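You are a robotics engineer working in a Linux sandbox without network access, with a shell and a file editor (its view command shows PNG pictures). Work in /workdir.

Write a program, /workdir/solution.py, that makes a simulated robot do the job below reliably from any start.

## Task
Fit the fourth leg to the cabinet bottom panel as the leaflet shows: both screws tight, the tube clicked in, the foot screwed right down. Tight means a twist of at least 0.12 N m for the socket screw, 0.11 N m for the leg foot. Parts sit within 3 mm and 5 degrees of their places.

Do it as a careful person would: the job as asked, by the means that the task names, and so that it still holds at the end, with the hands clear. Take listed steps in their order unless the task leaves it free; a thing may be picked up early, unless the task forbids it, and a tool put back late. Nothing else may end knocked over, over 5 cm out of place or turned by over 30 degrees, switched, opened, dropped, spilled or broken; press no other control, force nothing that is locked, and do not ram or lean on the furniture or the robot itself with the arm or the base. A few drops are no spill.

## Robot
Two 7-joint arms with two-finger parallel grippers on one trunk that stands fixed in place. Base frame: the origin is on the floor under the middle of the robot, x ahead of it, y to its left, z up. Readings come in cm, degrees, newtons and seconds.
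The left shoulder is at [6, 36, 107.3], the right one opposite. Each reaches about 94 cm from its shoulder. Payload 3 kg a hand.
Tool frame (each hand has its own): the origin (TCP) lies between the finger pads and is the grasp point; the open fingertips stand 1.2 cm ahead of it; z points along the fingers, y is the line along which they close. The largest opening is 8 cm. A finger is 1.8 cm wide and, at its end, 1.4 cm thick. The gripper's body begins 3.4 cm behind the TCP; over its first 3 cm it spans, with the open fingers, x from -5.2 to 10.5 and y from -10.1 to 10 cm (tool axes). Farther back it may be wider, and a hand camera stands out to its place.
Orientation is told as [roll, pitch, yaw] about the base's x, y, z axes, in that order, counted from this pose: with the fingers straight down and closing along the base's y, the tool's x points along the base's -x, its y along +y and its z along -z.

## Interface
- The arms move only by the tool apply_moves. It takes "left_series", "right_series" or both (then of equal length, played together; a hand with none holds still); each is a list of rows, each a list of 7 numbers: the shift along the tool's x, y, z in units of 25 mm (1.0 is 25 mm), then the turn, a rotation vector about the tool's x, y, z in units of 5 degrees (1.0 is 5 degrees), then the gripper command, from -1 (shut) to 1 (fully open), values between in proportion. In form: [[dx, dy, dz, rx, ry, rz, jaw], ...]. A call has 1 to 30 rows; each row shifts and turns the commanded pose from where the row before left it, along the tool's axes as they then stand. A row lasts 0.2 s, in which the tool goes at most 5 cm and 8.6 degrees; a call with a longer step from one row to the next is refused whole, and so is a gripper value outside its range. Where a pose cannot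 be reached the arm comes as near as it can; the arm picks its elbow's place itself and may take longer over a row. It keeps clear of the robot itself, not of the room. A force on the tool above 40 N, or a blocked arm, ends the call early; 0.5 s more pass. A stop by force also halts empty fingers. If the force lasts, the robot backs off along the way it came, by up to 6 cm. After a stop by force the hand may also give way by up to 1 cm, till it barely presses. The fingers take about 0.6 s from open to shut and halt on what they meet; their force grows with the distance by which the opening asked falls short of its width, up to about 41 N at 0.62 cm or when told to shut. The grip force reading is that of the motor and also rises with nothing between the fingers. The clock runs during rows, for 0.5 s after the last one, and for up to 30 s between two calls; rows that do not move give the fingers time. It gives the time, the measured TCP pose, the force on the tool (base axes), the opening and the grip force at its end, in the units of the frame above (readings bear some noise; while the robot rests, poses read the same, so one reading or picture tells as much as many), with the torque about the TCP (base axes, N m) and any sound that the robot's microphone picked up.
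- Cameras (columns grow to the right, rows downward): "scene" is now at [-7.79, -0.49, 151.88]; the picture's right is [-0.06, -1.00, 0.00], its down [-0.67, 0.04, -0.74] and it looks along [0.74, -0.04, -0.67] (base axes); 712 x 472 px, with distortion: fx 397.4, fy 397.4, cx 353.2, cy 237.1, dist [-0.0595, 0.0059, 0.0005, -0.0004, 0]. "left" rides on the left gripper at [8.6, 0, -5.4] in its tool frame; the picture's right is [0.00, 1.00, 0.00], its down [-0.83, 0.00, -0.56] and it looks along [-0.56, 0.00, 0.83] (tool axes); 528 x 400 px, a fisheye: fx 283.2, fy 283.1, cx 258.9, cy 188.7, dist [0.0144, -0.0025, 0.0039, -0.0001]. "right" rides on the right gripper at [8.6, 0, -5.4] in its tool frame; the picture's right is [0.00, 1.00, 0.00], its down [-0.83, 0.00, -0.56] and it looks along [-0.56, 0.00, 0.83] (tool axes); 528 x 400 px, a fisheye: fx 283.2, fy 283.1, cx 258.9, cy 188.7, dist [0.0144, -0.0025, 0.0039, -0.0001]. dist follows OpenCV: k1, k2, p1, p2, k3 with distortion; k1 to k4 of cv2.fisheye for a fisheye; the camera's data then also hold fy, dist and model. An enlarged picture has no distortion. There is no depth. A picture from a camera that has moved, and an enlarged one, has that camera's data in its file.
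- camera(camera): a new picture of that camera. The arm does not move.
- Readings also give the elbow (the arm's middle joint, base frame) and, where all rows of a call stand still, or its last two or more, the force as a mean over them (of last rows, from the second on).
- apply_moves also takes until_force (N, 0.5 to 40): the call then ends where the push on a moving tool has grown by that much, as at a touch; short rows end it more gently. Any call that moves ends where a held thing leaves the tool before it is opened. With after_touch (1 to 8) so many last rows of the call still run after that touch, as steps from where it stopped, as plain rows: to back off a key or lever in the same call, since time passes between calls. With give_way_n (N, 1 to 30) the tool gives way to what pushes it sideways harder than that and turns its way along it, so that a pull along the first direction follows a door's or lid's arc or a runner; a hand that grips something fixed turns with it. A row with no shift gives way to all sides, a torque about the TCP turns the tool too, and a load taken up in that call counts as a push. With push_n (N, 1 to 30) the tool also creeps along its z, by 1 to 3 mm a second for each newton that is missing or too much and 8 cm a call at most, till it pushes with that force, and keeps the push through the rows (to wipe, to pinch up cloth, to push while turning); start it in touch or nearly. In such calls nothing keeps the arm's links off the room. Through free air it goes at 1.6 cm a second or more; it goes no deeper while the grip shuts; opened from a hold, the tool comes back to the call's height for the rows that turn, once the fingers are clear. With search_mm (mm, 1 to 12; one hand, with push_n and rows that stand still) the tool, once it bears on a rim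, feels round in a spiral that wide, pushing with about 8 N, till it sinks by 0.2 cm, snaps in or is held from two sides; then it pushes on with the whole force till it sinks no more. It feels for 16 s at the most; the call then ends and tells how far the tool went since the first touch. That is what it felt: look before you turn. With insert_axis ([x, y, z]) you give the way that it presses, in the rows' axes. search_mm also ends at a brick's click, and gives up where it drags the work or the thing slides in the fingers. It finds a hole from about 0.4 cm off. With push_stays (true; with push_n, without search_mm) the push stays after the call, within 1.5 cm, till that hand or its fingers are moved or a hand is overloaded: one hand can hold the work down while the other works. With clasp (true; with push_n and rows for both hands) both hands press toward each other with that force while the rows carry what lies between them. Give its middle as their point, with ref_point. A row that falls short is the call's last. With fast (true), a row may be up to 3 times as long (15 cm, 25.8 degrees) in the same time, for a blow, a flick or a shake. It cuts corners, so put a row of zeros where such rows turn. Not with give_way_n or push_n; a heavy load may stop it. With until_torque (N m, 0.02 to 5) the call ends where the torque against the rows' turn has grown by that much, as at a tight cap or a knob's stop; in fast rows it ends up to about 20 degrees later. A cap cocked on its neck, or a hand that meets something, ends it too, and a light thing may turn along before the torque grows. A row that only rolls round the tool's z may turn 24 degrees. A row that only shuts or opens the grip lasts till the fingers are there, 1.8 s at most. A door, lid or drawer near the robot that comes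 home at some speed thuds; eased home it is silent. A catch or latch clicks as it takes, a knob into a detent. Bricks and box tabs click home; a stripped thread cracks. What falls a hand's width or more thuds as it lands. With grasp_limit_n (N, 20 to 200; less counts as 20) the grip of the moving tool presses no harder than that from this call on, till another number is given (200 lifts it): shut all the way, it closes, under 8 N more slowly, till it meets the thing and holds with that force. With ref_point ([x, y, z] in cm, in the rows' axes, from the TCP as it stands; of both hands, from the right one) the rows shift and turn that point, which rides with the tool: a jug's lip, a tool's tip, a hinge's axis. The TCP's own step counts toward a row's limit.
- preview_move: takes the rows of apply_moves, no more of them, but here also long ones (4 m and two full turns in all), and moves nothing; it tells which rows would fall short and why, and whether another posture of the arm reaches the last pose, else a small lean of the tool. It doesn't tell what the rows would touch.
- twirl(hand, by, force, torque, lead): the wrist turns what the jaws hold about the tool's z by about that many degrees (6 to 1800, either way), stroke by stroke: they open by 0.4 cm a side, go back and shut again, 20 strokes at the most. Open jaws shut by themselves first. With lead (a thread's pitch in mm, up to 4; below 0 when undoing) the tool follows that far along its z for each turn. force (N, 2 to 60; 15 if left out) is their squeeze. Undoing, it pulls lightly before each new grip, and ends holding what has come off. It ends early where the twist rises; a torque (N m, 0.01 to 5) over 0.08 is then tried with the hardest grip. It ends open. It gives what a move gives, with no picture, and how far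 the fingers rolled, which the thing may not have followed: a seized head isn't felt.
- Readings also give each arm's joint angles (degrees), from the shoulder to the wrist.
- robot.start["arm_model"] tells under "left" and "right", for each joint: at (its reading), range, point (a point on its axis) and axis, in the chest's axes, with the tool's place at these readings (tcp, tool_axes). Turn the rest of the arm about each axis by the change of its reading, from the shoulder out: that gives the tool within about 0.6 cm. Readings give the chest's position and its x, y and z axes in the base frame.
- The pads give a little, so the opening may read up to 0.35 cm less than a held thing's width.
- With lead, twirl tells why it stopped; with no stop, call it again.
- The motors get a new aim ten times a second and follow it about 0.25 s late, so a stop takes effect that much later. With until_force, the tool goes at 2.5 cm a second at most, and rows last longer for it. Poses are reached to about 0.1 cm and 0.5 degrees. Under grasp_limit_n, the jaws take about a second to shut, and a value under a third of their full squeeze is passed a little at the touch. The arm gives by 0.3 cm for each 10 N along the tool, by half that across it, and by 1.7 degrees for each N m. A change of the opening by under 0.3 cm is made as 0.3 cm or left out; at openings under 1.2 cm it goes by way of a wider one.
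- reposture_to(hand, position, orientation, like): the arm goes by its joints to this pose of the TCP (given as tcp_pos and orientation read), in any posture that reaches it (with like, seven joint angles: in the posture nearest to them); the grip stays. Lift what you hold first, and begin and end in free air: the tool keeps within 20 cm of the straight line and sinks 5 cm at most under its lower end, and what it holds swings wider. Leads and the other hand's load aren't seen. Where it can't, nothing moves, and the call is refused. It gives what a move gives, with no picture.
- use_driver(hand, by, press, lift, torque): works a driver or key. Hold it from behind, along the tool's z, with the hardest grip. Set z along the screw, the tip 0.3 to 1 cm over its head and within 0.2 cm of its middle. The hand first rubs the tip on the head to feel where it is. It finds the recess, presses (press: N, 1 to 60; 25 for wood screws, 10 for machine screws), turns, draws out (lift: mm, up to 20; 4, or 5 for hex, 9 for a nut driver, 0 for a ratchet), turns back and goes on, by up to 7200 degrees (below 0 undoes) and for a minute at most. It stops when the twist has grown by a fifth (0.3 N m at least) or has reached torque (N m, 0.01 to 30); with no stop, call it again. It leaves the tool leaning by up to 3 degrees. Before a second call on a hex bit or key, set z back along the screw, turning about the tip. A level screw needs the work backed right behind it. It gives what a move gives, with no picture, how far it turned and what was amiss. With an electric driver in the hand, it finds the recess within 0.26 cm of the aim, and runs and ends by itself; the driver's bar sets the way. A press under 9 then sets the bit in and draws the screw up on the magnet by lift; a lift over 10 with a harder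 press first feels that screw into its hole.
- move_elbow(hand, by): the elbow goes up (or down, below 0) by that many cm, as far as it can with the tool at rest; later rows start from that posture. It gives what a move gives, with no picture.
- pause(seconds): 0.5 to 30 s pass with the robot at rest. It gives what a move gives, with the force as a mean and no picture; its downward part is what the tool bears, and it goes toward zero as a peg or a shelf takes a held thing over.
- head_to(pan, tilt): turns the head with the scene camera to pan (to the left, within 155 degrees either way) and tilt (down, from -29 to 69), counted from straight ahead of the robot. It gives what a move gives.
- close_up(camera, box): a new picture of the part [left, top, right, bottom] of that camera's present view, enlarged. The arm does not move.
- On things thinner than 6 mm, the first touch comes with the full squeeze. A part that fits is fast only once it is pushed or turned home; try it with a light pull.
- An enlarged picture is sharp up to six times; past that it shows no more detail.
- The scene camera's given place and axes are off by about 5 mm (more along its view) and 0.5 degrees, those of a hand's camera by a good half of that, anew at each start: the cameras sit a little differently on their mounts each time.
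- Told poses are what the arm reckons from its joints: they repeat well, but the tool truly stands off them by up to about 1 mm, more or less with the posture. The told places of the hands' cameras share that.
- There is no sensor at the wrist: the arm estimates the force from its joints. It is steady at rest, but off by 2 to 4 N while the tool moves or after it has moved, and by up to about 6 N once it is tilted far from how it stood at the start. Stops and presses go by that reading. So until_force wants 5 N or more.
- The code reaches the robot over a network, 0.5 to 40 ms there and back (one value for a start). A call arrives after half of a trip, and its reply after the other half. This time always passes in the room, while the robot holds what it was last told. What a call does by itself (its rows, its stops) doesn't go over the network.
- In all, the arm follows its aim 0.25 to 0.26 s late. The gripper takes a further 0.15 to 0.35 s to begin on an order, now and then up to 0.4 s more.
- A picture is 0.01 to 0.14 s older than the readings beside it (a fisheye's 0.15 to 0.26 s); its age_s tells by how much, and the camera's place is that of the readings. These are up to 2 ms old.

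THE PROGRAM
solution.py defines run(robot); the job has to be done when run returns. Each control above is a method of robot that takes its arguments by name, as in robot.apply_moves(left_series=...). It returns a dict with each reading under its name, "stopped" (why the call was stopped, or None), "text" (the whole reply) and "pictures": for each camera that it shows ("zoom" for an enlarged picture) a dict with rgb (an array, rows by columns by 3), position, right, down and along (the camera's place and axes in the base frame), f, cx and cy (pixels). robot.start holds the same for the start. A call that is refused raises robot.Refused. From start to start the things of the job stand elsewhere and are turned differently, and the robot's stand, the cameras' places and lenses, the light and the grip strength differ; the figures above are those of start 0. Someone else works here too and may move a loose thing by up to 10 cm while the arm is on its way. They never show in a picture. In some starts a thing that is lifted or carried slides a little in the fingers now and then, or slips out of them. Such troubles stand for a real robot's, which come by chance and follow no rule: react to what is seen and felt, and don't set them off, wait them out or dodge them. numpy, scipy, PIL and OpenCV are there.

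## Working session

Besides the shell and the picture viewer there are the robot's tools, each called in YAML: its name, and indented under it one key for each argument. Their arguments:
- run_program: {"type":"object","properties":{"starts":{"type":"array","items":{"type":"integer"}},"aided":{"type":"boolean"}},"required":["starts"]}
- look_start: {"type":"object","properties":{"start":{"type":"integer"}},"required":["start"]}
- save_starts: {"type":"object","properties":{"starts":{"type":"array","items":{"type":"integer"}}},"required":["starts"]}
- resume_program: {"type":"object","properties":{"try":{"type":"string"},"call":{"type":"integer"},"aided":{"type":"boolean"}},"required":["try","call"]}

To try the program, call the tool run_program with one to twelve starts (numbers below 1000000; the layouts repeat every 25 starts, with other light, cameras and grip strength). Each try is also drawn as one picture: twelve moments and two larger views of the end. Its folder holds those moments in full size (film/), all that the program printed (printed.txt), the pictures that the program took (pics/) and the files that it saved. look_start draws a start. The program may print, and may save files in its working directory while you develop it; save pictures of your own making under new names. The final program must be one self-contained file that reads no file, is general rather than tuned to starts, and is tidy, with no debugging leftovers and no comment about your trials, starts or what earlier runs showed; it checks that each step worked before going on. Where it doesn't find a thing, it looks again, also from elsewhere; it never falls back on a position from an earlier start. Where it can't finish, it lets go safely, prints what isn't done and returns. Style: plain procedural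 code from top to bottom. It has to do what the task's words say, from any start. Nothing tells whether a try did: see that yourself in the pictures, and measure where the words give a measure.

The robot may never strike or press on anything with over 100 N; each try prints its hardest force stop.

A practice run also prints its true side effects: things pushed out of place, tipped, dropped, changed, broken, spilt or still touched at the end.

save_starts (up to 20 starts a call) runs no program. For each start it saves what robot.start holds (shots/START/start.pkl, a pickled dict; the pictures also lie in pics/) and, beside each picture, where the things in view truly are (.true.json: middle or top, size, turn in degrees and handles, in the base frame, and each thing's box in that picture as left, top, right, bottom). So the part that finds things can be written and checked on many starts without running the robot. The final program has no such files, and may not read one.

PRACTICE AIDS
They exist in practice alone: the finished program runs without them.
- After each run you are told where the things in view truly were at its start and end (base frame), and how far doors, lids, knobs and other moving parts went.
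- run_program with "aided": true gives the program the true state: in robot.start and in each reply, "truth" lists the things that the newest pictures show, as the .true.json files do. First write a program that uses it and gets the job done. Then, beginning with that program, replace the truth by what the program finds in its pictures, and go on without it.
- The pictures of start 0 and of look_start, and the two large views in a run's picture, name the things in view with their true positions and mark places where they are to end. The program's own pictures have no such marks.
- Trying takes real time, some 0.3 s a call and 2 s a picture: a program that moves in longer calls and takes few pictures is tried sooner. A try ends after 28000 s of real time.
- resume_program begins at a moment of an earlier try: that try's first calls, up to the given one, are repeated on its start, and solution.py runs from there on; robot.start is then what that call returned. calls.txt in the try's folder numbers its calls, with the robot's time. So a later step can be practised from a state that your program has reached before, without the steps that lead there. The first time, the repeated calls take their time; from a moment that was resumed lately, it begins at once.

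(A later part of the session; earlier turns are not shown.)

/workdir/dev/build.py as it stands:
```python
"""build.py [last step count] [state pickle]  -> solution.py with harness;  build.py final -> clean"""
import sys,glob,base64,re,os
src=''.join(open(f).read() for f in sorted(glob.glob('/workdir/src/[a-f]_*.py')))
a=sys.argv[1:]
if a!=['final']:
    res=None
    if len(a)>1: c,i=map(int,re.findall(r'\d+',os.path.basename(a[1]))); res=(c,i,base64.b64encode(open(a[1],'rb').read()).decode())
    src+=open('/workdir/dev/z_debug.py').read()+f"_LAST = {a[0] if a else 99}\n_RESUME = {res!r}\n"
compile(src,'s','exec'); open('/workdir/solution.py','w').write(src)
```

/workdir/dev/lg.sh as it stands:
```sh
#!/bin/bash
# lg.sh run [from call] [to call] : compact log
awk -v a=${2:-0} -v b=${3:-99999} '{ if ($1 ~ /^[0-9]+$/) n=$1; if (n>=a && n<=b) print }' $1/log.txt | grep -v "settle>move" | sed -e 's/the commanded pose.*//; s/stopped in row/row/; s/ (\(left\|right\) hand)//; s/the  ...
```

```bash
cd /workdir; cat src/d_looking.py
```

```text
# ---------------------------------------------------------------- looking

LENSES = {}                                   # a full picture of each camera
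MOUNTS = {}                                   # the told pose of each hand camera in its tool frame
FAULTS = {'scene': LEVEL, 'left': LEVEL, 'right': LEVEL}  # each camera's true pose, seen from its told one
SLIDE = 2.1                                   # how far a load is taken to slide down in the fingers at the most


def around(points, margin):
    """The corners of boxes about the points."""
    corners = np.array(list(itertools.product((-1, 1), repeat=3))) * margin
    return (np.atleast_2d(points)[:, None] + corners).reshape(-1, 3)


def look(camera, points):
    """An enlarged picture that shows the points, with the hand's own fingers and load marked as hidden."""
    lens = LENSES[camera]
    if camera == 'scene':
        local = apply(inv(camera_pose(lens) @ FAULTS[camera]), points)
        flat = local[:, :2] / local[:, 2:]
    else:
        command('pause', seconds=0.5)
        local = apply(inv(tool(camera) @ MOUNTS[camera]), points)
        side = norm(local[:, :2], axis=1, keepdims=True) + 1e-6
        flat = local[:, :2] / side * np.arctan2(side, local[:, 2:])
    pixels = flat * lens['f'] + [lens['cx'], lens['cy']]
    size = np.array(lens['rgb'].shape[1::-1])
    low = np.clip(pixels.min(0), 0, size - 60)
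    high = np.clip(pixels.max(0), low + 60, size)
    view = make_view(command('close_up', camera=camera, box=[int(edge) for edge in (*low, *high)])['pictures']['zoom'])
    if camera != 'scene':
        view['pose'][:3, 3] = (tool(camera) @ MOUNTS[camera])[:3, 3]
    view['pose'] = view['pose'] @ FAULTS[camera]
    if camera != 'scene':
        margin = int(0.12 * pixels_per_cm(view, tool(camera)[:3, 3]))
        view['fingers'] = view['hidden'] = silhouette(view, fingers(width(camera)), tool(camera) @ shift(z=-0.3), margin)
        if camera in HELD:
            name, in_hand = HELD[camera]
            view['hidden'] = view['fingers'] | silhouette(view, SHAPES[name], tool(camera) @ in_hand, margin)
    return view


def loose(names):
    """Those of the things that should be lying somewhere on the table."""
    return [name for name in names if name not in DONE and all(name != load[0] for load in HELD.values())]


def missing(name):
    return f'the {name} is not where it was'


def survey():
    """Find everything with the head camera. What still is where it was known to be keeps its pose."""
    for hand in SIDE:
        park(hand)
    left, right = EDGES.get('left', 66), EDGES.get('right', -60)
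    corners = [(53, min(left, 75), TABLE), (53, max(right, -65), TABLE), (95, 0, TABLE + 24)]
    view = look('scene', np.array(corners))
    evidence = table_evidence(view)
    for name in [name for name in THINGS if name in PLACES]:
        pose, share = refine_standing(view, evidence, name, PLACES[name])
        # The head camera is less exact toward the sides of its picture.
        tolerance = max(2, abs(pose[1, 3]) / 20)
        if share > 0.45 and gaps(outline(coloured(name), pose), SHAPES[name], PLACES[name]).max() < tolerance:
            explain(view, evidence, name, pose)
        else:
            del PLACES[name]
    for names in SEARCH_ORDER:
        # What the head camera has twice mistaken is left to the hands' cameras.
        sought = [name for name in loose(names) if name not in PLACES and TROUBLES.count(missing(name)) < 2]
        for name, pose in seek(view, evidence, sought, 0.25).items():
            PLACES[name] = pose
            explain(view, evidence, name, pose)


def notice(view, sought=None):
    """Correct the poses of the things that a hand camera's picture shows. Gives the names of those seen."""
    evidence = table_evidence(view)
    seen = []
    for name in [name for name in THINGS if name in PLACES]:
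        known = PLACES[name]
        points = apply(known, np.vstack([part['inner'] for part in coloured(name)]))
        shown = in_picture(view, points).mean()
        steep = angle_between(view['pose'][:3, 3] - points.mean(0), Z) < 63
        judged = shown > 0.45 and (name == sought or steep and name not in ('panel', 'driver'))
        if judged:
            fits = [refine_standing(view, evidence, name, known)]
            doubted = name == sought and (LET_GO[name] or name == 'socket' and TROUBLES) and name != 'panel'
            if (name in ('foot', 'tube') or doubted) and shown > 0.9:
                other = search(view, evidence, name, possible_rests(name, middle(SHAPES[name], known)))
                if other[1] > 0.4:
                    fits.append(other)
            scores = [merit(view, evidence, name, pose) for pose, _ in fits]
            pose, share = fits[-1] if scores[-1] > 1.03 * scores[0] else fits[0]
            if share > (0.45 if name == 'tube' else 0.6):
                PLACES[name] = pose @ turn(X, 180) if name == 'tube' and pose[:3, 2] @ known[:3, 2] < 0 else pose
                seen.append(name)
                if name == sought == 'foot':
                    FOOT_VIEWS.append((view, evidence['black'].copy(), pose[:3, 3]))
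        if shown > 0 and (name in seen or not judged):
            explain(view, evidence, name, PLACES[name])
    return seen, evidence


def sight(hand, name):
    """Look at the thing from where the hand is. It is trouble if it is gone or has been moved."""
    before = middle(SHAPES[name], PLACES[name])
    view = look(hand, around(outline(SHAPES[name], PLACES[name]), [5, 5, 0]))
    seen, evidence = notice(view, name)
    if name not in seen:
        del PLACES[name]
        raise Trouble(missing(name))
    if norm(middle(SHAPES[name], PLACES[name]) - before) > 4.5:
        raise Trouble(f'the {name} has been moved')
    return view, evidence


def view_poses(point, spot, yaws=range(0, 360, 15), leans=(0, -15, 15, -30, 30)):
    """Tool poses, with costs, that have the point at the given spot of the tool frame."""
    return [(abs(lean) / 8, pointing(point, yaw, lean) @ shift(*-np.array(spot, float))) for yaw in yaws for lean in leans]


def go_to_any(hand, options, ignore=()):
    """Go to the best of the poses. Gives that pose."""
    opening, load = max(OPENING[hand], width(hand)), HELD.get(hand)
    options = [(cost + detour(hand, pose), pose) for cost, pose in options]
    ranked = best_first(options, lambda pose: strain(hand, [pose], opening, load, ignore))
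    for _, pose in itertools.islice(ranked, 8):
        if travel(hand, pose):
            return pose
    raise Trouble(f'the {hand} hand finds no place to go to')


def inspect(name):
    """Look down on the thing with the nearer hand's camera, which tells better how it lies."""
    point = middle(SHAPES[name], PLACES[name])
    hand = 'right' if point[1] < 5 else 'left'
    park(OTHER[hand])
    go_to_any(hand, view_poses(point, (0, 0, 18 if name == 'driver' else 12)))
    sight(hand, name)


def ensure_known(name):
    """Find a thing whose place is not known: with the head camera, then from above with the hands' cameras."""
    if name not in PLACES:
        survey()
    for hand, y in (('right', -8), ('right', -32), ('left', 14), ('left', 42)):
        if name not in PLACES and hand not in HELD:
            park(OTHER[hand])
            spot = np.array([78, y, TABLE])
            go_to_any(hand, view_poses(spot, (-6, 0, 28), yaws=(0,), leans=(0, 15)))
            view = look(hand, around(spot, [22, 20, 0]))
            PLACES.update(seek(view, notice(view)[1], [name], 0.4))
    if name not in PLACES:
        raise Trouble(f'the {name} is not to be found')


def sight_holes():
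    """Measure the seat's holes from where the left hand is. Gives the picture and the holes' pixels."""
    view = look('left', around(seat()[:3, 3], [6.5, 6.5, 0]))
    found = find_holes(view, seat())
    if not found:
        del PLACES['panel']
        raise Trouble('the holes for the socket are not where they were')
    PLACES['panel'] = found[0] @ inv(SEAT)
    return view, found[1]


def sight_leg(hand, name):
    """Measure the fitted leg that the hand is over, and shift the panel's known pose to suit."""
    panel = PLACES.pop(name)
    parts = min((leg(x, y, PANEL_TOP) for x, y in FITTED), key=lambda parts: norm(middle(parts, panel) - tool(hand)[:3, 3]))
    view = look(hand, around(outline(parts, panel), [3, 3, 0]))
    evidence = colour_evidence(view, silhouette(view, SHAPES[name][1:2], panel) & ~silhouette(view, parts, panel, 20))
    pose, share = refine(view, evidence, parts[-1:], lambda values: shift(*values) @ panel, (0.6, 0.6))
    if share < 0.6 or distance(pose, panel) > 3:
        raise Trouble(missing(name))
    PLACES[name] = pose


def align_head_camera():
    """Measure the seat, and shift all that the head camera has found by the error that it made there."""
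    park('right')
    rough = seat()[:3, 3]
    go_to_any('left', [(cost + angle_between((pose @ MOUNTS['left'])[:3, 2], -Z) / 6, pose)
                       for cost, pose in view_poses(rough, (0, 0, 19))])
    sight_holes()
    error = shift(*seat()[:3, 3] - rough)
    PLACES.update({name: error @ pose for name, pose in PLACES.items() if name != 'panel'})
    EDGES.update(near=EDGES['near'] + error[0, 3], left=EDGES['left'] + error[1, 3], right=EDGES['right'] + error[1, 3])
    FAULTS['scene'] = inv(camera_pose(LENSES['scene'])) @ error @ camera_pose(LENSES['scene']) @ FAULTS['scene']


def calibrate_hand_camera():
    """Find how the left camera truly sits, from four views of the seat's holes."""
    park('right')
    point = seat()[:3, 3]

    def stations(yaw):
        return [pointing(point, yaw + half_turn) @ shift(*-np.array(spot))
                for half_turn, spot in ((0, (2, 4, 17)), (0, (0, 0, 5)), (-180, (0, 0, 5)), (-180, (2, 4, 17)))]

    options = [(0, stations(yaw)) for yaw in range(0, 360, 10)]
    options = [(detour('left', poses[0]), poses) for _, poses in options]
    _, poses = next(best_first(options, lambda poses: strain('left', poses, 8)), (0, []))
    shots = []
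    for pose in poses:
        go('left', pose)
        shots.append(sight_holes())
    if not shots:
        raise Trouble('the seat cannot be seen from all sides')

    def residuals(values):
        fault = shift(*values[:3]) @ turn(values[3:6])
        holes = apply(shift(*values[6:9]) @ seat() @ turn(Z, values[9]), PEG_HOLES + SCREW_HOLES)
        misses = [back_project(dict(view, pose=view['pose'] @ fault), pixels, holes[0, 2]) - holes for view, pixels in shots]
        return np.r_[np.ravel(misses) / 0.015, values[:3] / (0.3, 0.3, 0.6), values[3:6] / 0.4, values[8] / 0.04]

    fit = least_squares(residuals, np.zeros(10))
    if np.abs(fit.fun[:-7]).max() * 0.015 > 0.15:
        raise Trouble('the panel moved while it was measured')
    FAULTS['left'] = FAULTS['left'] @ shift(*fit.x[:3]) @ turn(fit.x[3:6])
    PLACES['panel'] = shift(*fit.x[6:9]) @ seat() @ turn(Z, fit.x[9]) @ inv(SEAT)


def sight_seat(yaws=range(0, 360, 15)):
    """Look past the left hand's load at the seat, and measure the holes or the socket there."""
    load = HELD.get('left')
    depth = max(11, outline(SHAPES[load[0]], load[1])[:, 2].max() + (TUBE_TOP + 3 if 'tube' in DONE else 6)) if load else 11
    go_to_any('left', view_poses(seat()[:3, 3], (5, 0, depth), yaws, (0, 15)))
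    if 'socket' not in DONE:
        return sight_holes()[0]
    view = look('left', around(outline(SHAPES['socket'], seat()), [1.2, 1.2, 0]))
    pose, share = fit_socket(view, seat())
    if share < 0.5:
        del PLACES['panel']
        raise Trouble('the socket is not where it was')
    PLACES['panel'] = pose @ inv(SEAT)
    return view


def fit_socket(view, expected):
    if 'tube' in DONE:
        view = dict(view, hidden=view['hidden'] | silhouette(view, leg()[2:3], expected, 12))
    return fit_outline(view, SHAPES['socket'], slid(expected), (0.5, 0.5, 5), (1.2, 0.5, 0.2, 0.1))


def feel_length():
    """Touch the panel with the driver's tip, which shows if the driver has slid along in the fingers."""
    above, in_hand = tool('left'), HELD['left'][1]
    height = (above @ in_hand)[2, 3] - seat()[2, 3]
    slide = (touch_down('left', height + 2.5) @ in_hand)[2, 3] - seat()[2, 3]
    if 0.3 < abs(slide) < SLIDE + 0.5:
        HELD['left'] = 'driver', in_hand @ shift(z=-slide)
    move('left', above)


def show_load(margin):
    """Hold the left hand's load over the white panel. Gives a picture of its end."""
    name, in_hand = HELD['left']
    points = outline(SHAPES[name], in_hand)
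    tip = np.array([0, 0, points[:, 2].max()])
    slide = SLIDE * (name != 'screw')
    sight_line = tip - MOUNTS['left'][:3, 3]
    options = [(cost + height / 6 + norm(spot) / 8, pose)
               for spot in ((0, 0), (2, -4), (-2, -4), (3, 0), (-3, 0), (2, 4), (-2, 4)) for height in (2 + 0.7 * slide, 6, 9)
               for cost, pose in view_poses(apply(PLACES['panel'], (*spot, PANEL_TOP)),
                                            tip + sight_line * height / sight_line[2], range(0, 360, 30), (0, 15))]
    go_to_any('left', options)
    if name == 'driver':
        feel_length()
    points = points[points[:, 2] > tip[2] - 4.5]
    view = look('left', around(apply(tool('left'), np.vstack([points, points + slide * Z])), margin))
    view['hidden'] = view['fingers'] | silhouette(view, SHAPES['panel'][2:], PLACES['panel'], 8)
    return view


def measure_load():
    """See how the left hand's load sits in the fingers."""
    view = show_load(2.0 if HELD['left'][0] == 'driver' else 0.9)
    here, (name, in_hand) = tool('left'), HELD['left']

    def posed(slide):
        return lambda values: (here @ shift(*values[:3]) @ about(0.6 * Z, turn([*values[3:5], 0]))
                               @ shift(z=slide) @ in_hand @ turn(Z, values[5]))

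    if name == 'driver':
        tip, contrast = find_tip(view, here @ in_hand)
        pivot = apply(here, -6 * Z)
        pose = about(pivot, swing(apply(here, in_hand[:3, 3]) - pivot, tip - pivot)) @ here @ in_hand
        shown = contrast > 0.025
    else:
        spreads = (0.05, 0.06, 0.1, 15, 5, 5) if name == 'screw' else (0.25, 0.06, 0.4, 1, 7, 7)
        fits = [fit_outline(view, CLOSE_SHAPES[name], posed(slide), spreads, (0.8, 0.4, 0.2, 0.1))
                for slide in ([0] if name == 'screw' else np.linspace(0, SLIDE, 4))]
        pose, share = next(fit for fit in fits if fit[1] > max(share for _, share in fits) - 0.06)
        shown = share > 0.35
        if name == 'screw':
            # Its hole sets a slightly leaning screw straight, so the hand need not make up for all of the lean.
            lean = turn_vector(swing(pose[:3, 2], (here @ in_hand)[:3, 2]))
            pose = about(pose[:3, 3], turn(unit(lean), min(norm(lean) / 2, 2.5))) @ pose
    if not shown:
        raise Trouble(f'the {name} does not show in the fingers as it should')
    HELD['left'] = name, inv(here) @ pose


def sight_tool_block():
    """Look down on the tool block with the right camera. The driver stands in its middle."""
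    park('left')
    go_to_any('right', view_poses(apply(PLACES['tool block'], 7 * Z), (-14, 0, 22), (0, 15, -15), (0, 15)))
    sight('right', 'tool block')
    block = PLACES['tool block']
    PLACES['driver'] = shift(*block[:3, 3]) @ turn(Z, wrap(heading(block[:3, 0]), 90)) @ STANCES['driver'][0]


def check_driver(hand, name):
    """Seen from the side, the driver's distance is unsure, so this only checks that it is still there."""
    known = PLACES[name]
    sight(hand, name)
    if distance(PLACES[name], known) > 2:
        raise Trouble('the driver has been moved')
    PLACES[name] = known


def screws_in_block(view, evidence):
    """The poses of the screws that stand in their block. They may lean in their holes."""
    block = PLACES['screw block']
    evidence = {'steel': np.where(silhouette(view, SHAPES['screw block'][1:], block), evidence['steel'], -0.3)}
    shown = [rod('steel', 0.57, 0.8, 1.6)] + SHAPES['screw'][2:]
    fits = [refine(view, evidence, shown, lambda values: shift(*values[:2]) @ block @ shift(*stand)
                   @ about(0.3 * Z, turn([*values[2:], 0])), (0.06, 0.06, 12, 12), stiffness=0.01) for stand in SCREW_STANDS]
    return [pose for pose, share in fits if share > 0.5 and angle_between(pose[:3, 2], Z) < 32]


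def sight_screw(hand, name):
    """Look at the screw block, and measure the screw that is nearest to the one aimed at.

    A leaning screw is noted as upright over its tip, with y along its lean: fingers that close that way set it straight.
    """
    screws = screws_in_block(*sight(hand, 'screw block'))
    if not screws:
        raise BlockEmpty('there is no screw in the block')
    pose = min(screws, key=lambda pose: distance(pose, PLACES[name]))
    height, across = (0.2, pose[:3, 2]) if angle_between(pose[:3, 2], Z) > 6.5 else (1.8, tool(hand)[:3, 1])
    PLACES[name] = shift(*apply(pose, height * Z) - height * Z) @ turn(Z, heading(across) - 90)


def sight_fallen_screw(hand, name, least=0.0):
    """Correct the fallen screw's pose. Gives False if it does not show from where the hand is."""
    point = middle(SHAPES[name], PLACES[name])
    pose, likeness = spot_screw(look(hand, around(point, [3.5, 3.5, 0])), point, least)
    if likeness > 0.22:
        PLACES[name] = pose
    return likeness > 0.22


def free_camera(point):
    """The hand to look at the point with, best the left one, whose camera is measured. The other hand makes way."""
    hand = 'left' if point[1] > 0 or stretch('left', pointing(point)) < REACH + 8 else 'right'
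    park(OTHER[hand])
    return hand


def find_fallen_screw():
    """Look down from all sides where a screw or its block has left a hand, then farther off."""
    points = []
    for point in LET_GO['screw'][:-4:-1] + [PLACES['screw block'][:3, 3]] + LET_GO['screw block']:
        if all(norm((point - other)[:2]) > 6 for other in points):
            points.append(np.array([*point[:2], TABLE]))
    stations = [(point, yaw + 25 * repeats()) for yaw in (-120, 60, -30, 150) for point in points]
    stations += [(point + (x, y, 0), -90) for point in points
                 for x, y in ((0, 22), (0, -22), (-16, 10), (-16, -10), (12, 10), (12, -10))]
    for point, yaw in stations:
        PLACES.pop('screw', None)
        with contextlib.suppress(Trouble):
            hand = free_camera(point)
            go_to_any(hand, view_poses(point, (0, 0, 20), range(yaw - 45, yaw + 46, 15), (0, 15, -15)))
            pose, likeness = spot_screw(look(hand, around(point, [15, 15, 0])), point, 0.21)
            if likeness > 0.2:
                point = middle(SHAPES['screw'], pose)
                hand = free_camera(point)
                go_to_any(hand, [(cost + depth / 3 - 6 * min(room(np.linspace(point, (aim @ MOUNTS[hand])[:3, 3], 15)[2:]), 1.2), aim)
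                                 for depth in (9, 14) for cost, aim in view_poses(point, (3, 0, depth))])
                PLACES['screw'] = pose
                if pose[2, 2] > -0.5 and sight_fallen_screw(hand, 'screw') or sight_fallen_screw(hand, 'screw', 0.01):
                    LET_GO['screw'].append(point)
                    return
    raise Trouble('a screw is not to be found')


def sight_stand(stand):
    """Look past the left hand's load at a hole of the screw block. Gives the pose of a screw that stands in it."""
    mouth = apply(PLACES['screw block'], (*stand[:2], 3))
    go_to_any('left', view_poses(mouth, (6, 0, 9), leans=(0, 15)))
    spots = [centre for centre, _ in round_spots(look('left', around(mouth, [2, 2, 0])), mouth) if norm(centre - mouth) < 1.5]
    if not spots:
        raise Trouble('the screw block is not where it was')
    return shift(*spots[0][:2], TABLE + stand[2])


def end_views(hand):
    """Tool poses, with costs, from which the camera has a free view of an end of the tube."""
    ends = [end for end in (PLACES['tube'], PLACES['tube'] @ turn(X, 180)) if end[2, 2] > -0.5]
    for end, azimuth, elevation, yaw in itertools.product(ends, (0, -25, 25), (40, 55, 68), range(0, 360, 30)):
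        point = apply(end, [0, 0, TUBE_LENGTH / 2])
        bearing = heading(end[:3, 2] if end[2, 2] < 0.5 else SHOULDER[hand] - point) + azimuth
        way = (turn(Z, bearing) @ turn(Y, -elevation))[:3, 0]
        upright = pointing(point, yaw)
        aim = swing((upright @ MOUNTS[hand] @ turn(X, 10))[:3, 2], -way) @ upright
        aim[:3, 3] += point + 15 * way - (aim @ MOUNTS[hand])[:3, 3]
        space = room(point + np.outer(range(2, 15), way), ['tube'])
        if space > 1.4:
            yield abs(azimuth) / 20 + elevation / 8 + angle_between(aim[:3, 2], -Z) / 20 + 15 * max(1.8 - space, 0), aim


def face_tube():
    """Look at one end of the tube, and turn its known pose so that z points to the countersunk end."""
    for _ in range(3):
        axis = PLACES['tube'][:3, 2]
        hand = 'right' if PLACES['tube'][1, 3] < 10 else 'left'
        park(OTHER[hand])
        go_to_any(hand, list(end_views(hand)))
        sight(hand, 'tube')
        if abs(PLACES['tube'][:3, 2] @ axis) > 0.9:
            break
    else:
        raise Trouble('the tube does not lie as it seemed')
    eye = (tool(hand) @ MOUNTS[hand])[:3, 3]
    pose = max((PLACES['tube'], PLACES['tube'] @ turn(X, 180)), key=lambda pose: pose[:3, 2] @ (eye - pose[:3, 3]))
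    end = pose @ shift(z=TUBE_LENGTH / 2)
    view = look(hand, around(end[:3, 3], 1.9))
    countersunk = fit_tube_end(view, end, COUNTERSUNK_END) > fit_tube_end(view, end, CHAMFERED_END) - 0.06
    PLACES['tube'] = pose if countersunk else pose @ turn(X, 180)
```

```bash
cd /workdir; python3 dev/build.py 99; python3 -m pyflakes solution.py 2>&1 | head
```

```text
python3.13: No module named pyflakes
```

run_program:
  starts: [234,227]
  aided: true

```text
start 234: the program ran to its end; ended at 828 s after 545 calls; force stops 1, the hardest at 40 N; side effects: none; picture: runs/069_start234/film.png
truly, at the start (base frame, cm): cabinet bottom panel middle [82.6, 17.6, 80.1], turned 82.0 degrees; leg socket middle [72.5, -11.8, 77.8], turned -100.0 degrees; leg tube middle [77.9, -22.0, 75.7], turned -53.0 degrees; leg foot middle [60.4, -17.6, 76.0], turned 50.0 degrees; cross screwdriver middle [60.9, 28.4, 75.5], turned -98.0 degrees; leg parts block middle [71.4, -17.7, 75.5], turned -100.0 degrees; electric cross screwdriver middle [89.4, -14.0, 89.9], turned -90.0 degrees; way bar (green end pushed in: it drives in; red: o middle [88.9, -14.0, 84.8], slid to 0.5 (shut -0.5, open 0.5); screw block middle [80.9, -9.9, 75.5], turned -93.0 degrees; electric cross screwdriver shaft middle [89.5, -14.0, 79.5], turned to 0.0 degrees (shut 0.0, open 360.0); tool block middle [89.5, -14.0, 77.5], turned -90.0 degrees
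truly, at the end (base frame, cm): cabinet bottom panel middle [64.4, 42.4, 81.3], turned 107.0 degrees; leg socket middle [69.4, 56.8, 78.7], turned -73.0 degrees; leg tube middle [77.9, -22.0, 75.7], turned -53.0 degrees; leg foot middle [60.4, -17.6, 76.0], turned 50.0 degrees; cross screwdriver middle [59.1, 60.1, 75.5], turned -100.0 degrees
truly, parts that move: way bar (green end pushed in: it drives in; red: o slides from -5 (shut) to 5 (open) mm: 5 at the start, 5 to 5 on the way, 5 at the end; electric cross screwdriver shaft turns from 0 (shut) to 360 (open) degrees: 0 at the start, -20722.9 to 0 on the way, -20722.9 at the end
[251] Trouble: the second screw was not driven home: it turns freely and follows no thread
[267] Trouble: the second screw was not driven home: it turns freely and follows no thread
[288] Trouble: the second screw was not driven home: it turns freely and follows no thread
[295] Trouble: the socket is not where it was
[302] Trouble: the socket is not where it was
[309] Trouble: the socket is not where it was
[316] Trouble: the socket is not where it was
[316] Trouble: lost track of 'panel'
[316] Trouble: lost track of 'panel'
[357] Trouble: the panel is not where it was
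[364] Trouble: the panel is not where it was
[393] Trouble: the left hand did not get hold of the panel
[424] Trouble: the left hand did not get hold of the panel
[455] Trouble: the left hand did not get hold of the panel
[485] Trouble: the left hand did not get hold of the panel
[487] Trouble: stopped in row 9 (left hand): the force on the tool passed its limit at 40 N (the readings are from after the stop); the commanded pose is now the measured one
[495] Trouble: the screwdriver is not where it was
[503] Trouble: the parts block is not where it was
[511] Trouble: the parts block is not where it was
[519] Trouble: no hand can move the screwdriver
[527] Trouble: no hand can move the screwdriver
[535] Trouble: no hand can move the screwdriver
[543] Trouble: no hand can move the screwdriver
[545] Not done: drive the screws; click the tube in; stand the foot on its thread; screw the foot down; put the panel back; put the screwdriver back

start 227: the program ran to its end; ended at 974 s after 642 calls; force stops 0; side effects: none; picture: runs/069_start227/film.png
truly, at the start (base frame, cm): cabinet bottom panel middle [84.5, 25.3, 80.1], turned 92.0 degrees; leg socket middle [70.3, -23.0, 77.8], turned -91.0 degrees; socket screw middle [70.2, -6.0, 77.2], turned 75.0 degrees; socket screw middle [68.9, -10.9, 77.2], turned 75.0 degrees; leg tube middle [79.8, -19.9, 75.7], turned -36.0 degrees; leg foot middle [61.9, -32.6, 76.0], turned -15.0 degrees; cross screwdriver middle [63.5, 11.4, 75.5], turned -99.0 degrees; leg parts block middle [70.2, -29.0, 75.5], turned -91.0 degrees; screw block middle [69.5, -8.5, 75.5], turned -105.0 degrees; electric cross screwdriver middle [89.4, -24.0, 89.9], turned -90.0 degrees; way bar (green end pushed in: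 it drives in; red: o middle [88.9, -24.0, 84.8], slid to 0.5 (shut -0.5, open 0.5)
truly, at the end (base frame, cm): cabinet bottom panel middle [85.5, 24.5, 80.1], turned 88.0 degrees; leg socket middle [94.9, 36.2, 76.7], turned -92.0 degrees; socket screw middle [94.8, 32.9, 75.7], turned 147.0 degrees; socket screw middle [95.0, 39.5, 75.7], turned -58.0 degrees; leg tube middle [94.9, 36.2, 80.2], turned 92.0 degrees; leg foot middle [94.9, 36.2, 84.2], turned -24.0 degrees
truly, parts that move: way bar (green end pushed in: it drives in; red: o slides from -5 (shut) to 5 (open) mm: 5 at the start, 5 to 5 on the way, 5 at the end; electric cross screwdriver shaft turns from 0 (shut) to 360 (open) degrees: 0 at the start, -4909.8 to 0 on the way, -4909.8 at the end
[123] Trouble: the screw slipped out of the left hand
[200] Trouble: the screw slipped out of the left hand
[393] Trouble: the right hand did not get hold of the tube
[465] Trouble: the foot slipped out of the right hand
[487] Trouble: the foot slipped out of the left hand
[576] Trouble: the panel is not back in its place
[592] Trouble: the panel is not back in its place
[609] Trouble: the panel is not back in its place
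[625] Trouble: the panel is not back in its place
[642] Not done: put the panel back
```

View /workdir/runs/069_start234/film.png

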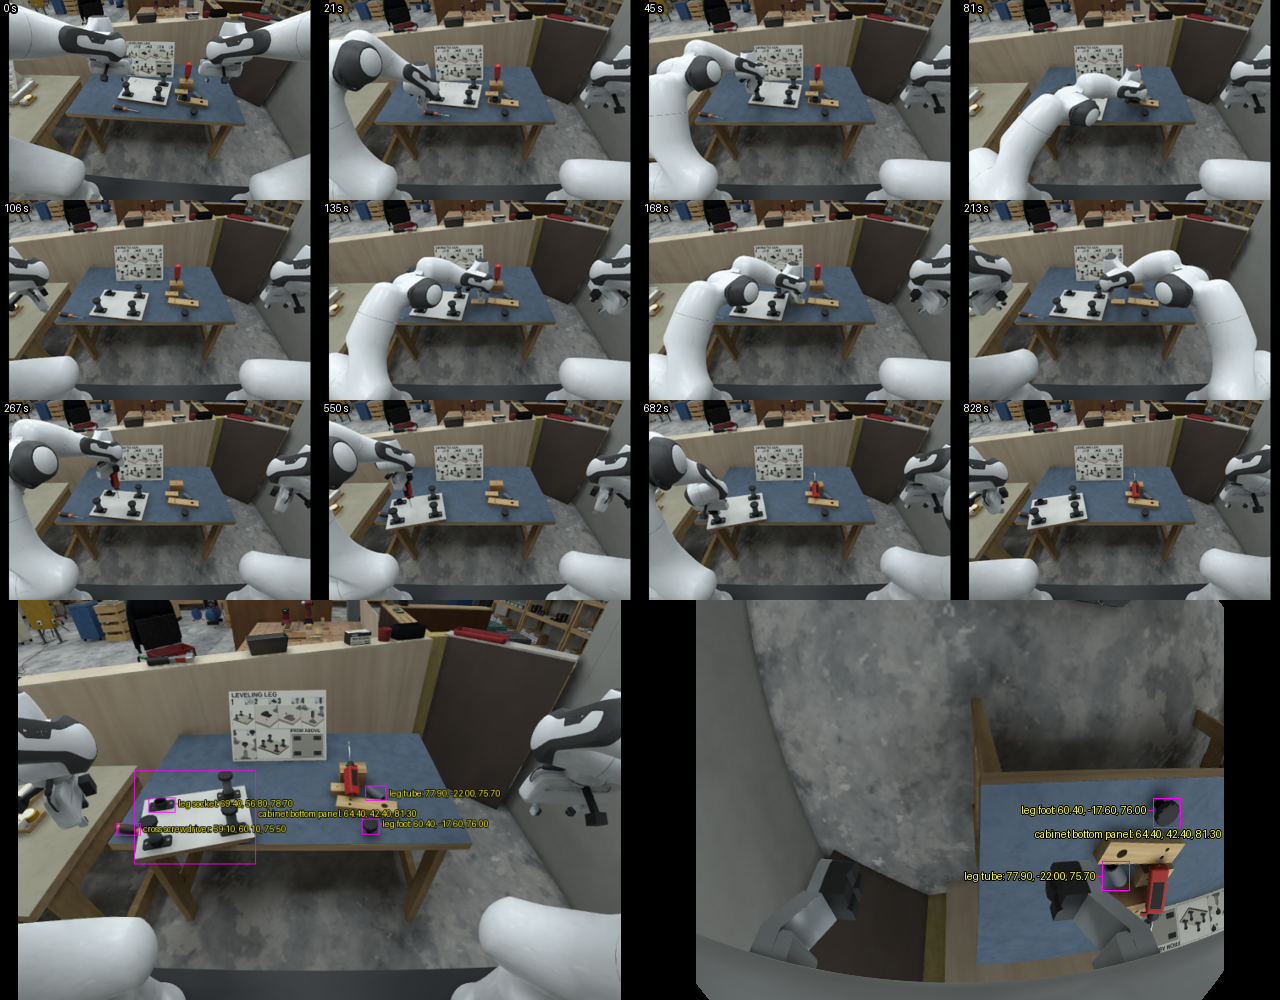

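```bash
cd /workdir; W=175 dev/lg.sh runs/069_start234 1 130 | grep -v "outline share\|look close_up" | cut -c1-175 | head -150
```

```text
1 t1 start head_to
2 t1 start camera
#STEP find the things call 2
4 t4 survey>park>travel L [ 40.07 54.91 104.01] [0 0 0] F[ 0 -1 0] w7.99 j[-18 -9 57 -21]
6 t6 survey>park>travel R [ 39.9 -54.97 103.94] [0 0 0] F[1 2 0] w7.99 j[-19 -10 57 -22]
9 t14 align_head_camera>go_to_any>travel L [86.92 24.12 92.21] [ 0 30 -150] F[-2 0 -1] w7.99 j[ 3 -35 39 -116]
 # seat [93.01 27.64 75.9 ] 81.81
#STEP bring the panel within reach call 11
13 t21 lift>take>travel L [61.25 32.62 85.75] [ 0 4 -97] F[ 0 -2 0] w5.6 j[ 4 -11 34 -84]
 # seen screwdriver err [ 0.3 -0.54 -0.46] tilt 85.7/0 yaw -0.1
17 t23 lift>take>travel L [61.81 32.59 85.59] [ 0 4 -98] F[0 0 2] w5.6 j[ 2 -9 34 -87]
20 t27 take>grip>move L [61.94 33.23 75.68] [ 0 4 -98] F[-1 -1 3] w5.6 j[ 1 -12 23 -85]
21 t29 take>grip>set_opening L [61.92 33.24 75.68] [ 0 4 -98] F[-1 -1 2] w3.28 j[ 1 -12 23 -84]
22 t30 take>lift_off>move L [61.87 33.22 79.63] [ 0 4 -98] F[-1 0 -1] w3.28 j[ 2 -11 27 -85]
24 t32 set_down>go_over>travel L [60.07 64.71 77.8 ] [ 0 4 -97] F[-2 -2 0] w3.28 j[ 0 -8 27 -118]
25 t34 carry>set_down>move L [59.89 64.78 75.65] [ 0 4 -97] F[-1 0 2] w3.28 j[ 0 -8 25 -117] |stopped: row 7: TOUCH; 
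26 t35 set_down>release>set_opening L [59.89 64.78 75.65] [ 0 4 -96] F[-1 0 1] w5.58 j[ 0 -8 25 -117]
27 t36 set_down>release>move L [59.89 64.33 81.64] [ 0 4 -96] F[0 1 0] w5.58 j[ 1 -8 31 -117]
29 t40 drag>take>travel L [75.5 30.12 95.54] [ 0 0 -98] F[-1 -1 0] w7.97 j[ 11 -7 59 -90]
33 t42 drag>take>travel L [75.77 30.39 95.65] [ 0 0 -98] F[-1 0 2] w7.97 j[ 11 -7 58 -90]
35 t45 take>grip>move L [75.69 30.6 85.57] [ 0 0 -98] F[ 0 -3 2] w7.97 j[ 10 -9 49 -89]
36 t47 take>grip>set_opening L [75.61 30.62 85.55] [ 0 0 -98] F[-3 0 2] w5.18 j[ 10 -9 49 -89]
37 t51 drag_panel>drag>move L [63.76 40.92 85.55] [ 0 0 -98] F[ 2 -4 0] w5.2 j[ 10 -6 36 -98]
38 t53 drag>release>set_opening L [63.73 40.96 85.55] [ 0 0 -98] F[0 0 0] w7.99 j[ 10 -7 36 -98]
39 t54 drag>release>move L [63.71 41.05 91.61] [ 0 0 -98] F[ 0 -1 0] w7.99 j[ 11 -4 43 -100]
41 t56 sight_seat>go_to_any>travel L [79.76 33.55 86.88] [ 0 0 -105] F[-2 -1 -1] w7.99 j[ 11 -10 56 -98]
 # seat [81.8 38.18 75.9 ] 82.65
 # seat [81.8 38.18 75.9 ] 82.65 
#STEP measure the seat call 43
45 t59 calibrate_hand_camera>go>travel L [79.16 41.76 92.93] [ 0 0 -170] F[ 0 -2 0] w7.99 j[ 23 -18 62 -165]
 # seat [81.11 38.38 75.9 ] 82.66
49 t62 calibrate_hand_camera>go>travel L [81.76 38.22 80.95] [ 0 0 -170] F[0 0 1] w7.99 j[ 20 -21 56 -163]
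 # seat [81.45 38.34 75.9 ] 82.58
53 t68 calibrate_hand_camera>go>travel L [81.8 38.22 80.85] [ 0 0 10] F[ 1 -1 1] w7.99 j[-9 10 55 4]
 # seat [81.75 39.2 75.9 ] 82.47
57 t71 calibrate_hand_camera>go>travel L [84.42 34.48 92.96] [ 0 0 10] F[ 0 -1 2] w7.99 j[-9 8 71 8]
 # seat [82.07 39.17 75.9 ] 82.63
 # fault [-0.39 -0.17 -0.79] [ 0.35 -0.09 0.18] [81.59 38.8 75.9 ]
#STEP seat the socket call 59
61 t75 fetch>take>travel L [ 71.97 -10.13 88.21] [ 0 -24 -70] F[2 1 2] w6.79 j[ 17 3 34 -42]
 # seen screw block err [0.06 0.05 0. ] tilt 0.0/0 yaw 0.2
 # seen socket err [ 0.07 -0.02 0.05] tilt 0.0/0 yaw -0.0
 # seen tube err [-0.22 0.17 0. ] tilt 90.0/90 yaw -89.5
65 t78 fetch>take>travel L [ 70.95 -10.48 88.87] [ 0 -12 -40] F[2 0 1] w6.79 j[ 1 0 46 -4]
67 t81 take>grip>move L [ 72.63 -11.83 79.02] [ 0 -12 -40] F[-1 0 2] w6.79 j[ 2 -1 46 -4]
68 t83 take>grip>set_opening L [ 72.62 -11.85 79.05] [ 0 -12 -40] F[-1 0 1] w4.12 j[ 2 -1 46 -5]
69 t84 take>lift_off>move L [ 72.63 -11.89 82.95] [ 0 -12 -40] F[ 1 -1 0] w4.12 j[ 2 -1 48 -5]
71 t88 sight_seat>go_to_any>travel L [82.69 34.03 86.94] [ 0 0 -74] F[-2 1 0] w4.12 j[ 3 -2 60 -72]
 # seat [81.59 38.81 75.9 ] 82.48
 # seat [81.59 38.81 75.9 ] 82.48 
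75 t91 show_load>go_to_any>travel L [71.24 31.54 82.11] [ 0 0 -90] F[1 0 0] w4.12 j[ 5 -5 40 -83]
 # load [0.53 0.01 1.97] [-0.2 -0.01 -0.98] socket err [-0.05 0. -0.03] tilt 11.7/12 yaw -0.6
79 t94 seat_socket>go_over>travel L [81.84 38.78 80.37] [ 0 -12 -37] F[ 1 -2 0] w4.12 j[ 0 12 39 -49]
81 t98 seat_socket>move L [81.67 38.67 77.95] [ 0 -12 -37] F[1 0 1] w4.12 j[ 1 12 37 -50] |stopped: row 10: TOUCH; 
82 t99 seat_socket>release>set_opening L [81.59 38.68 77.94] [ 0 -11 -37] F[1 1 0] w6.82 j[ 1 12 38 -49]
83 t100 seat_socket>release>move L [80.68 39.42 83.76] [ 0 -11 -37] F[ 0 -1 0] w6.82 j[ 0 12 40 -49]
#STEP stand the screws in their holes call 83
85 t106 take>park>travel L [ 39.9 54.98 103.96] [ 0 0 -37] F[0 0 2] w6.82 j[-11 -6 56 -62]
87 t110 lift>take>travel R [79.87 -6.13 86.19] [-7 0 87] F[0 1 0] w6.19 j[ 7 -10 55 -60]
 # seen screw block err [-0.07 0.04 0. ] tilt 0.0/0 yaw 0.3
91 t113 lift>take>travel R [79.8 -6.22 86.29] [-7 0 87] F[ 0 -1 1] w6.19 j[ 7 -10 55 -60]
93 t116 take>grip>move R [81.05 -6.27 76.28] [-7 0 88] F[-2 0 -1] w6.19 j[ 6 -11 52 -61]
94 t117 take>grip>set_opening R [81.04 -6.27 76.26] [-7 0 88] F[-3 0 -1] w5.04 j[ 6 -11 52 -61]
95 t118 take>lift_off>move R [81. -6.25 80.19] [-7 0 88] F[ 1 2 -2] w5.02 j[ 7 -11 54 -61]
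97 t120 set_down>go_over>travel R [72.16 4.4 78.25] [-7 0 87] F[ 0 0 -1] w5.02 j[ 6 -13 46 -48]
98 t122 carry>set_down>move R [72.12 4.39 76.28] [-7 0 87] F[1 1 1] w5.02 j[ 6 -13 45 -48] |stopped: row 7: TOUCH; 
99 t124 set_down>release>set_opening R [72.12 4.39 76.28] [-7 0 87] F[1 1 1] w6.23 j[ 6 -13 45 -48]
100 t125 set_down>release>move R [71.28 4.38 82.17] [-7 0 87] F[2 1 0] w6.23 j[ 7 -13 47 -47]
102 t129 take>park>travel R [ 40.01 -54.79 104.28] [ 0 0 87] F[ 1 2 -1] w6.23 j[ -15 -8 57 -110]
104 t132 take_screw>take>travel L [71.72 -1.7 88.7 ] [ 0 0 -93] F[-1 -1 2] w3.13 j[ 14 -12 61 -57]
 # seen screw block err [-0. 0.06 0. ] tilt 0.0/0 yaw -0.0
 # screw screw err [-0.07 0.04 0.05] tilt 0.0/0 yaw 3.4
108 t134 take_screw>take>travel L [71.92 -1.61 88.71] [ 0 0 -93] F[0 0 2] w3.13 j[ 14 -12 62 -58]
110 t137 take>grip>move L [71.79 -1.71 79.23] [ 0 0 -93] F[0 1 1] w3.13 j[ 12 -13 54 -57]
111 t139 take>grip>move L [71.8 -1.61 78.67] [ 0 0 -93] F[1 0 2] w3.13 j[ 12 -14 54 -57]
112 t141 take>grip>set_opening L [71.8 -1.62 78.69] [ 0 0 -93] F[0 0 2] w1.01 j[ 12 -14 54 -57]
113 t142 take>lift_off>move L [71.75 -1.59 82.64] [ 0 0 -93] F[-2 0 1] w1.01 j[ 13 -13 56 -57]
115 t146 sight_seat>go_to_any>travel L [81.64 33.85 86.86] [ 0 0 -90] F[0 1 1] w1.01 j[ 10 -9 58 -84]
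 # seat [81.56 38.81 75.9 ] 82.36 socket err [-0.04 0.01 0.05] tilt 0.0/0 yaw -0.6
119 t148 show_load>go_to_any>travel L [71.22 30.19 80.46] [ 0 0 -90] F[0 0 1] w1.01 j[ 10 -10 38 -79]
 # load [-0.03 0.08 2.45] [ 0. -0.02 -1. ] screw err [-0.01 0.04 0.05] tilt 1.4/3 yaw 2.9
123 t151 lower_into>go_over>travel L [81.09 35.44 80.58] [ -1 0 -98] F[-1 -1 2] w1.01 j[ 10 -12 56 -92]
126 t154 set_screws>lower_into>move L [81.1 35.53 78.33] [ -1 0 -98] F[ 0 -2 0] w1.01 j[ 11 -12 54 -92] |stopped: row 7: TOUCH; 
127 t156 set_screws>feel_screw>set_opening L [81.1 35.53 78.33] [ -1 0 -98] F[ 0 -2 1] w2.21 j[ 11 -12 54 -92]
128 t156 set_screws>feel_screw>move L [81.08 35.54 78.33] [ 0 0 -98] F[ 0 -1 0] w2.21 j[ 11 -12 52 -92]
129 t158 set_screws>feel_screw>set_opening L [81.08 35.54 78.33] [ 0 0 -98] F[ 0 -1 0] w1.01 j[ 11 -12 52 -92]
130 t159 set_screws>feel_screw>set_opening L [81.08 35.53 78.33] [ 0 0 -98] F[ 0 -1 0] w2.2 j[ 11 -12 52 -92]
```

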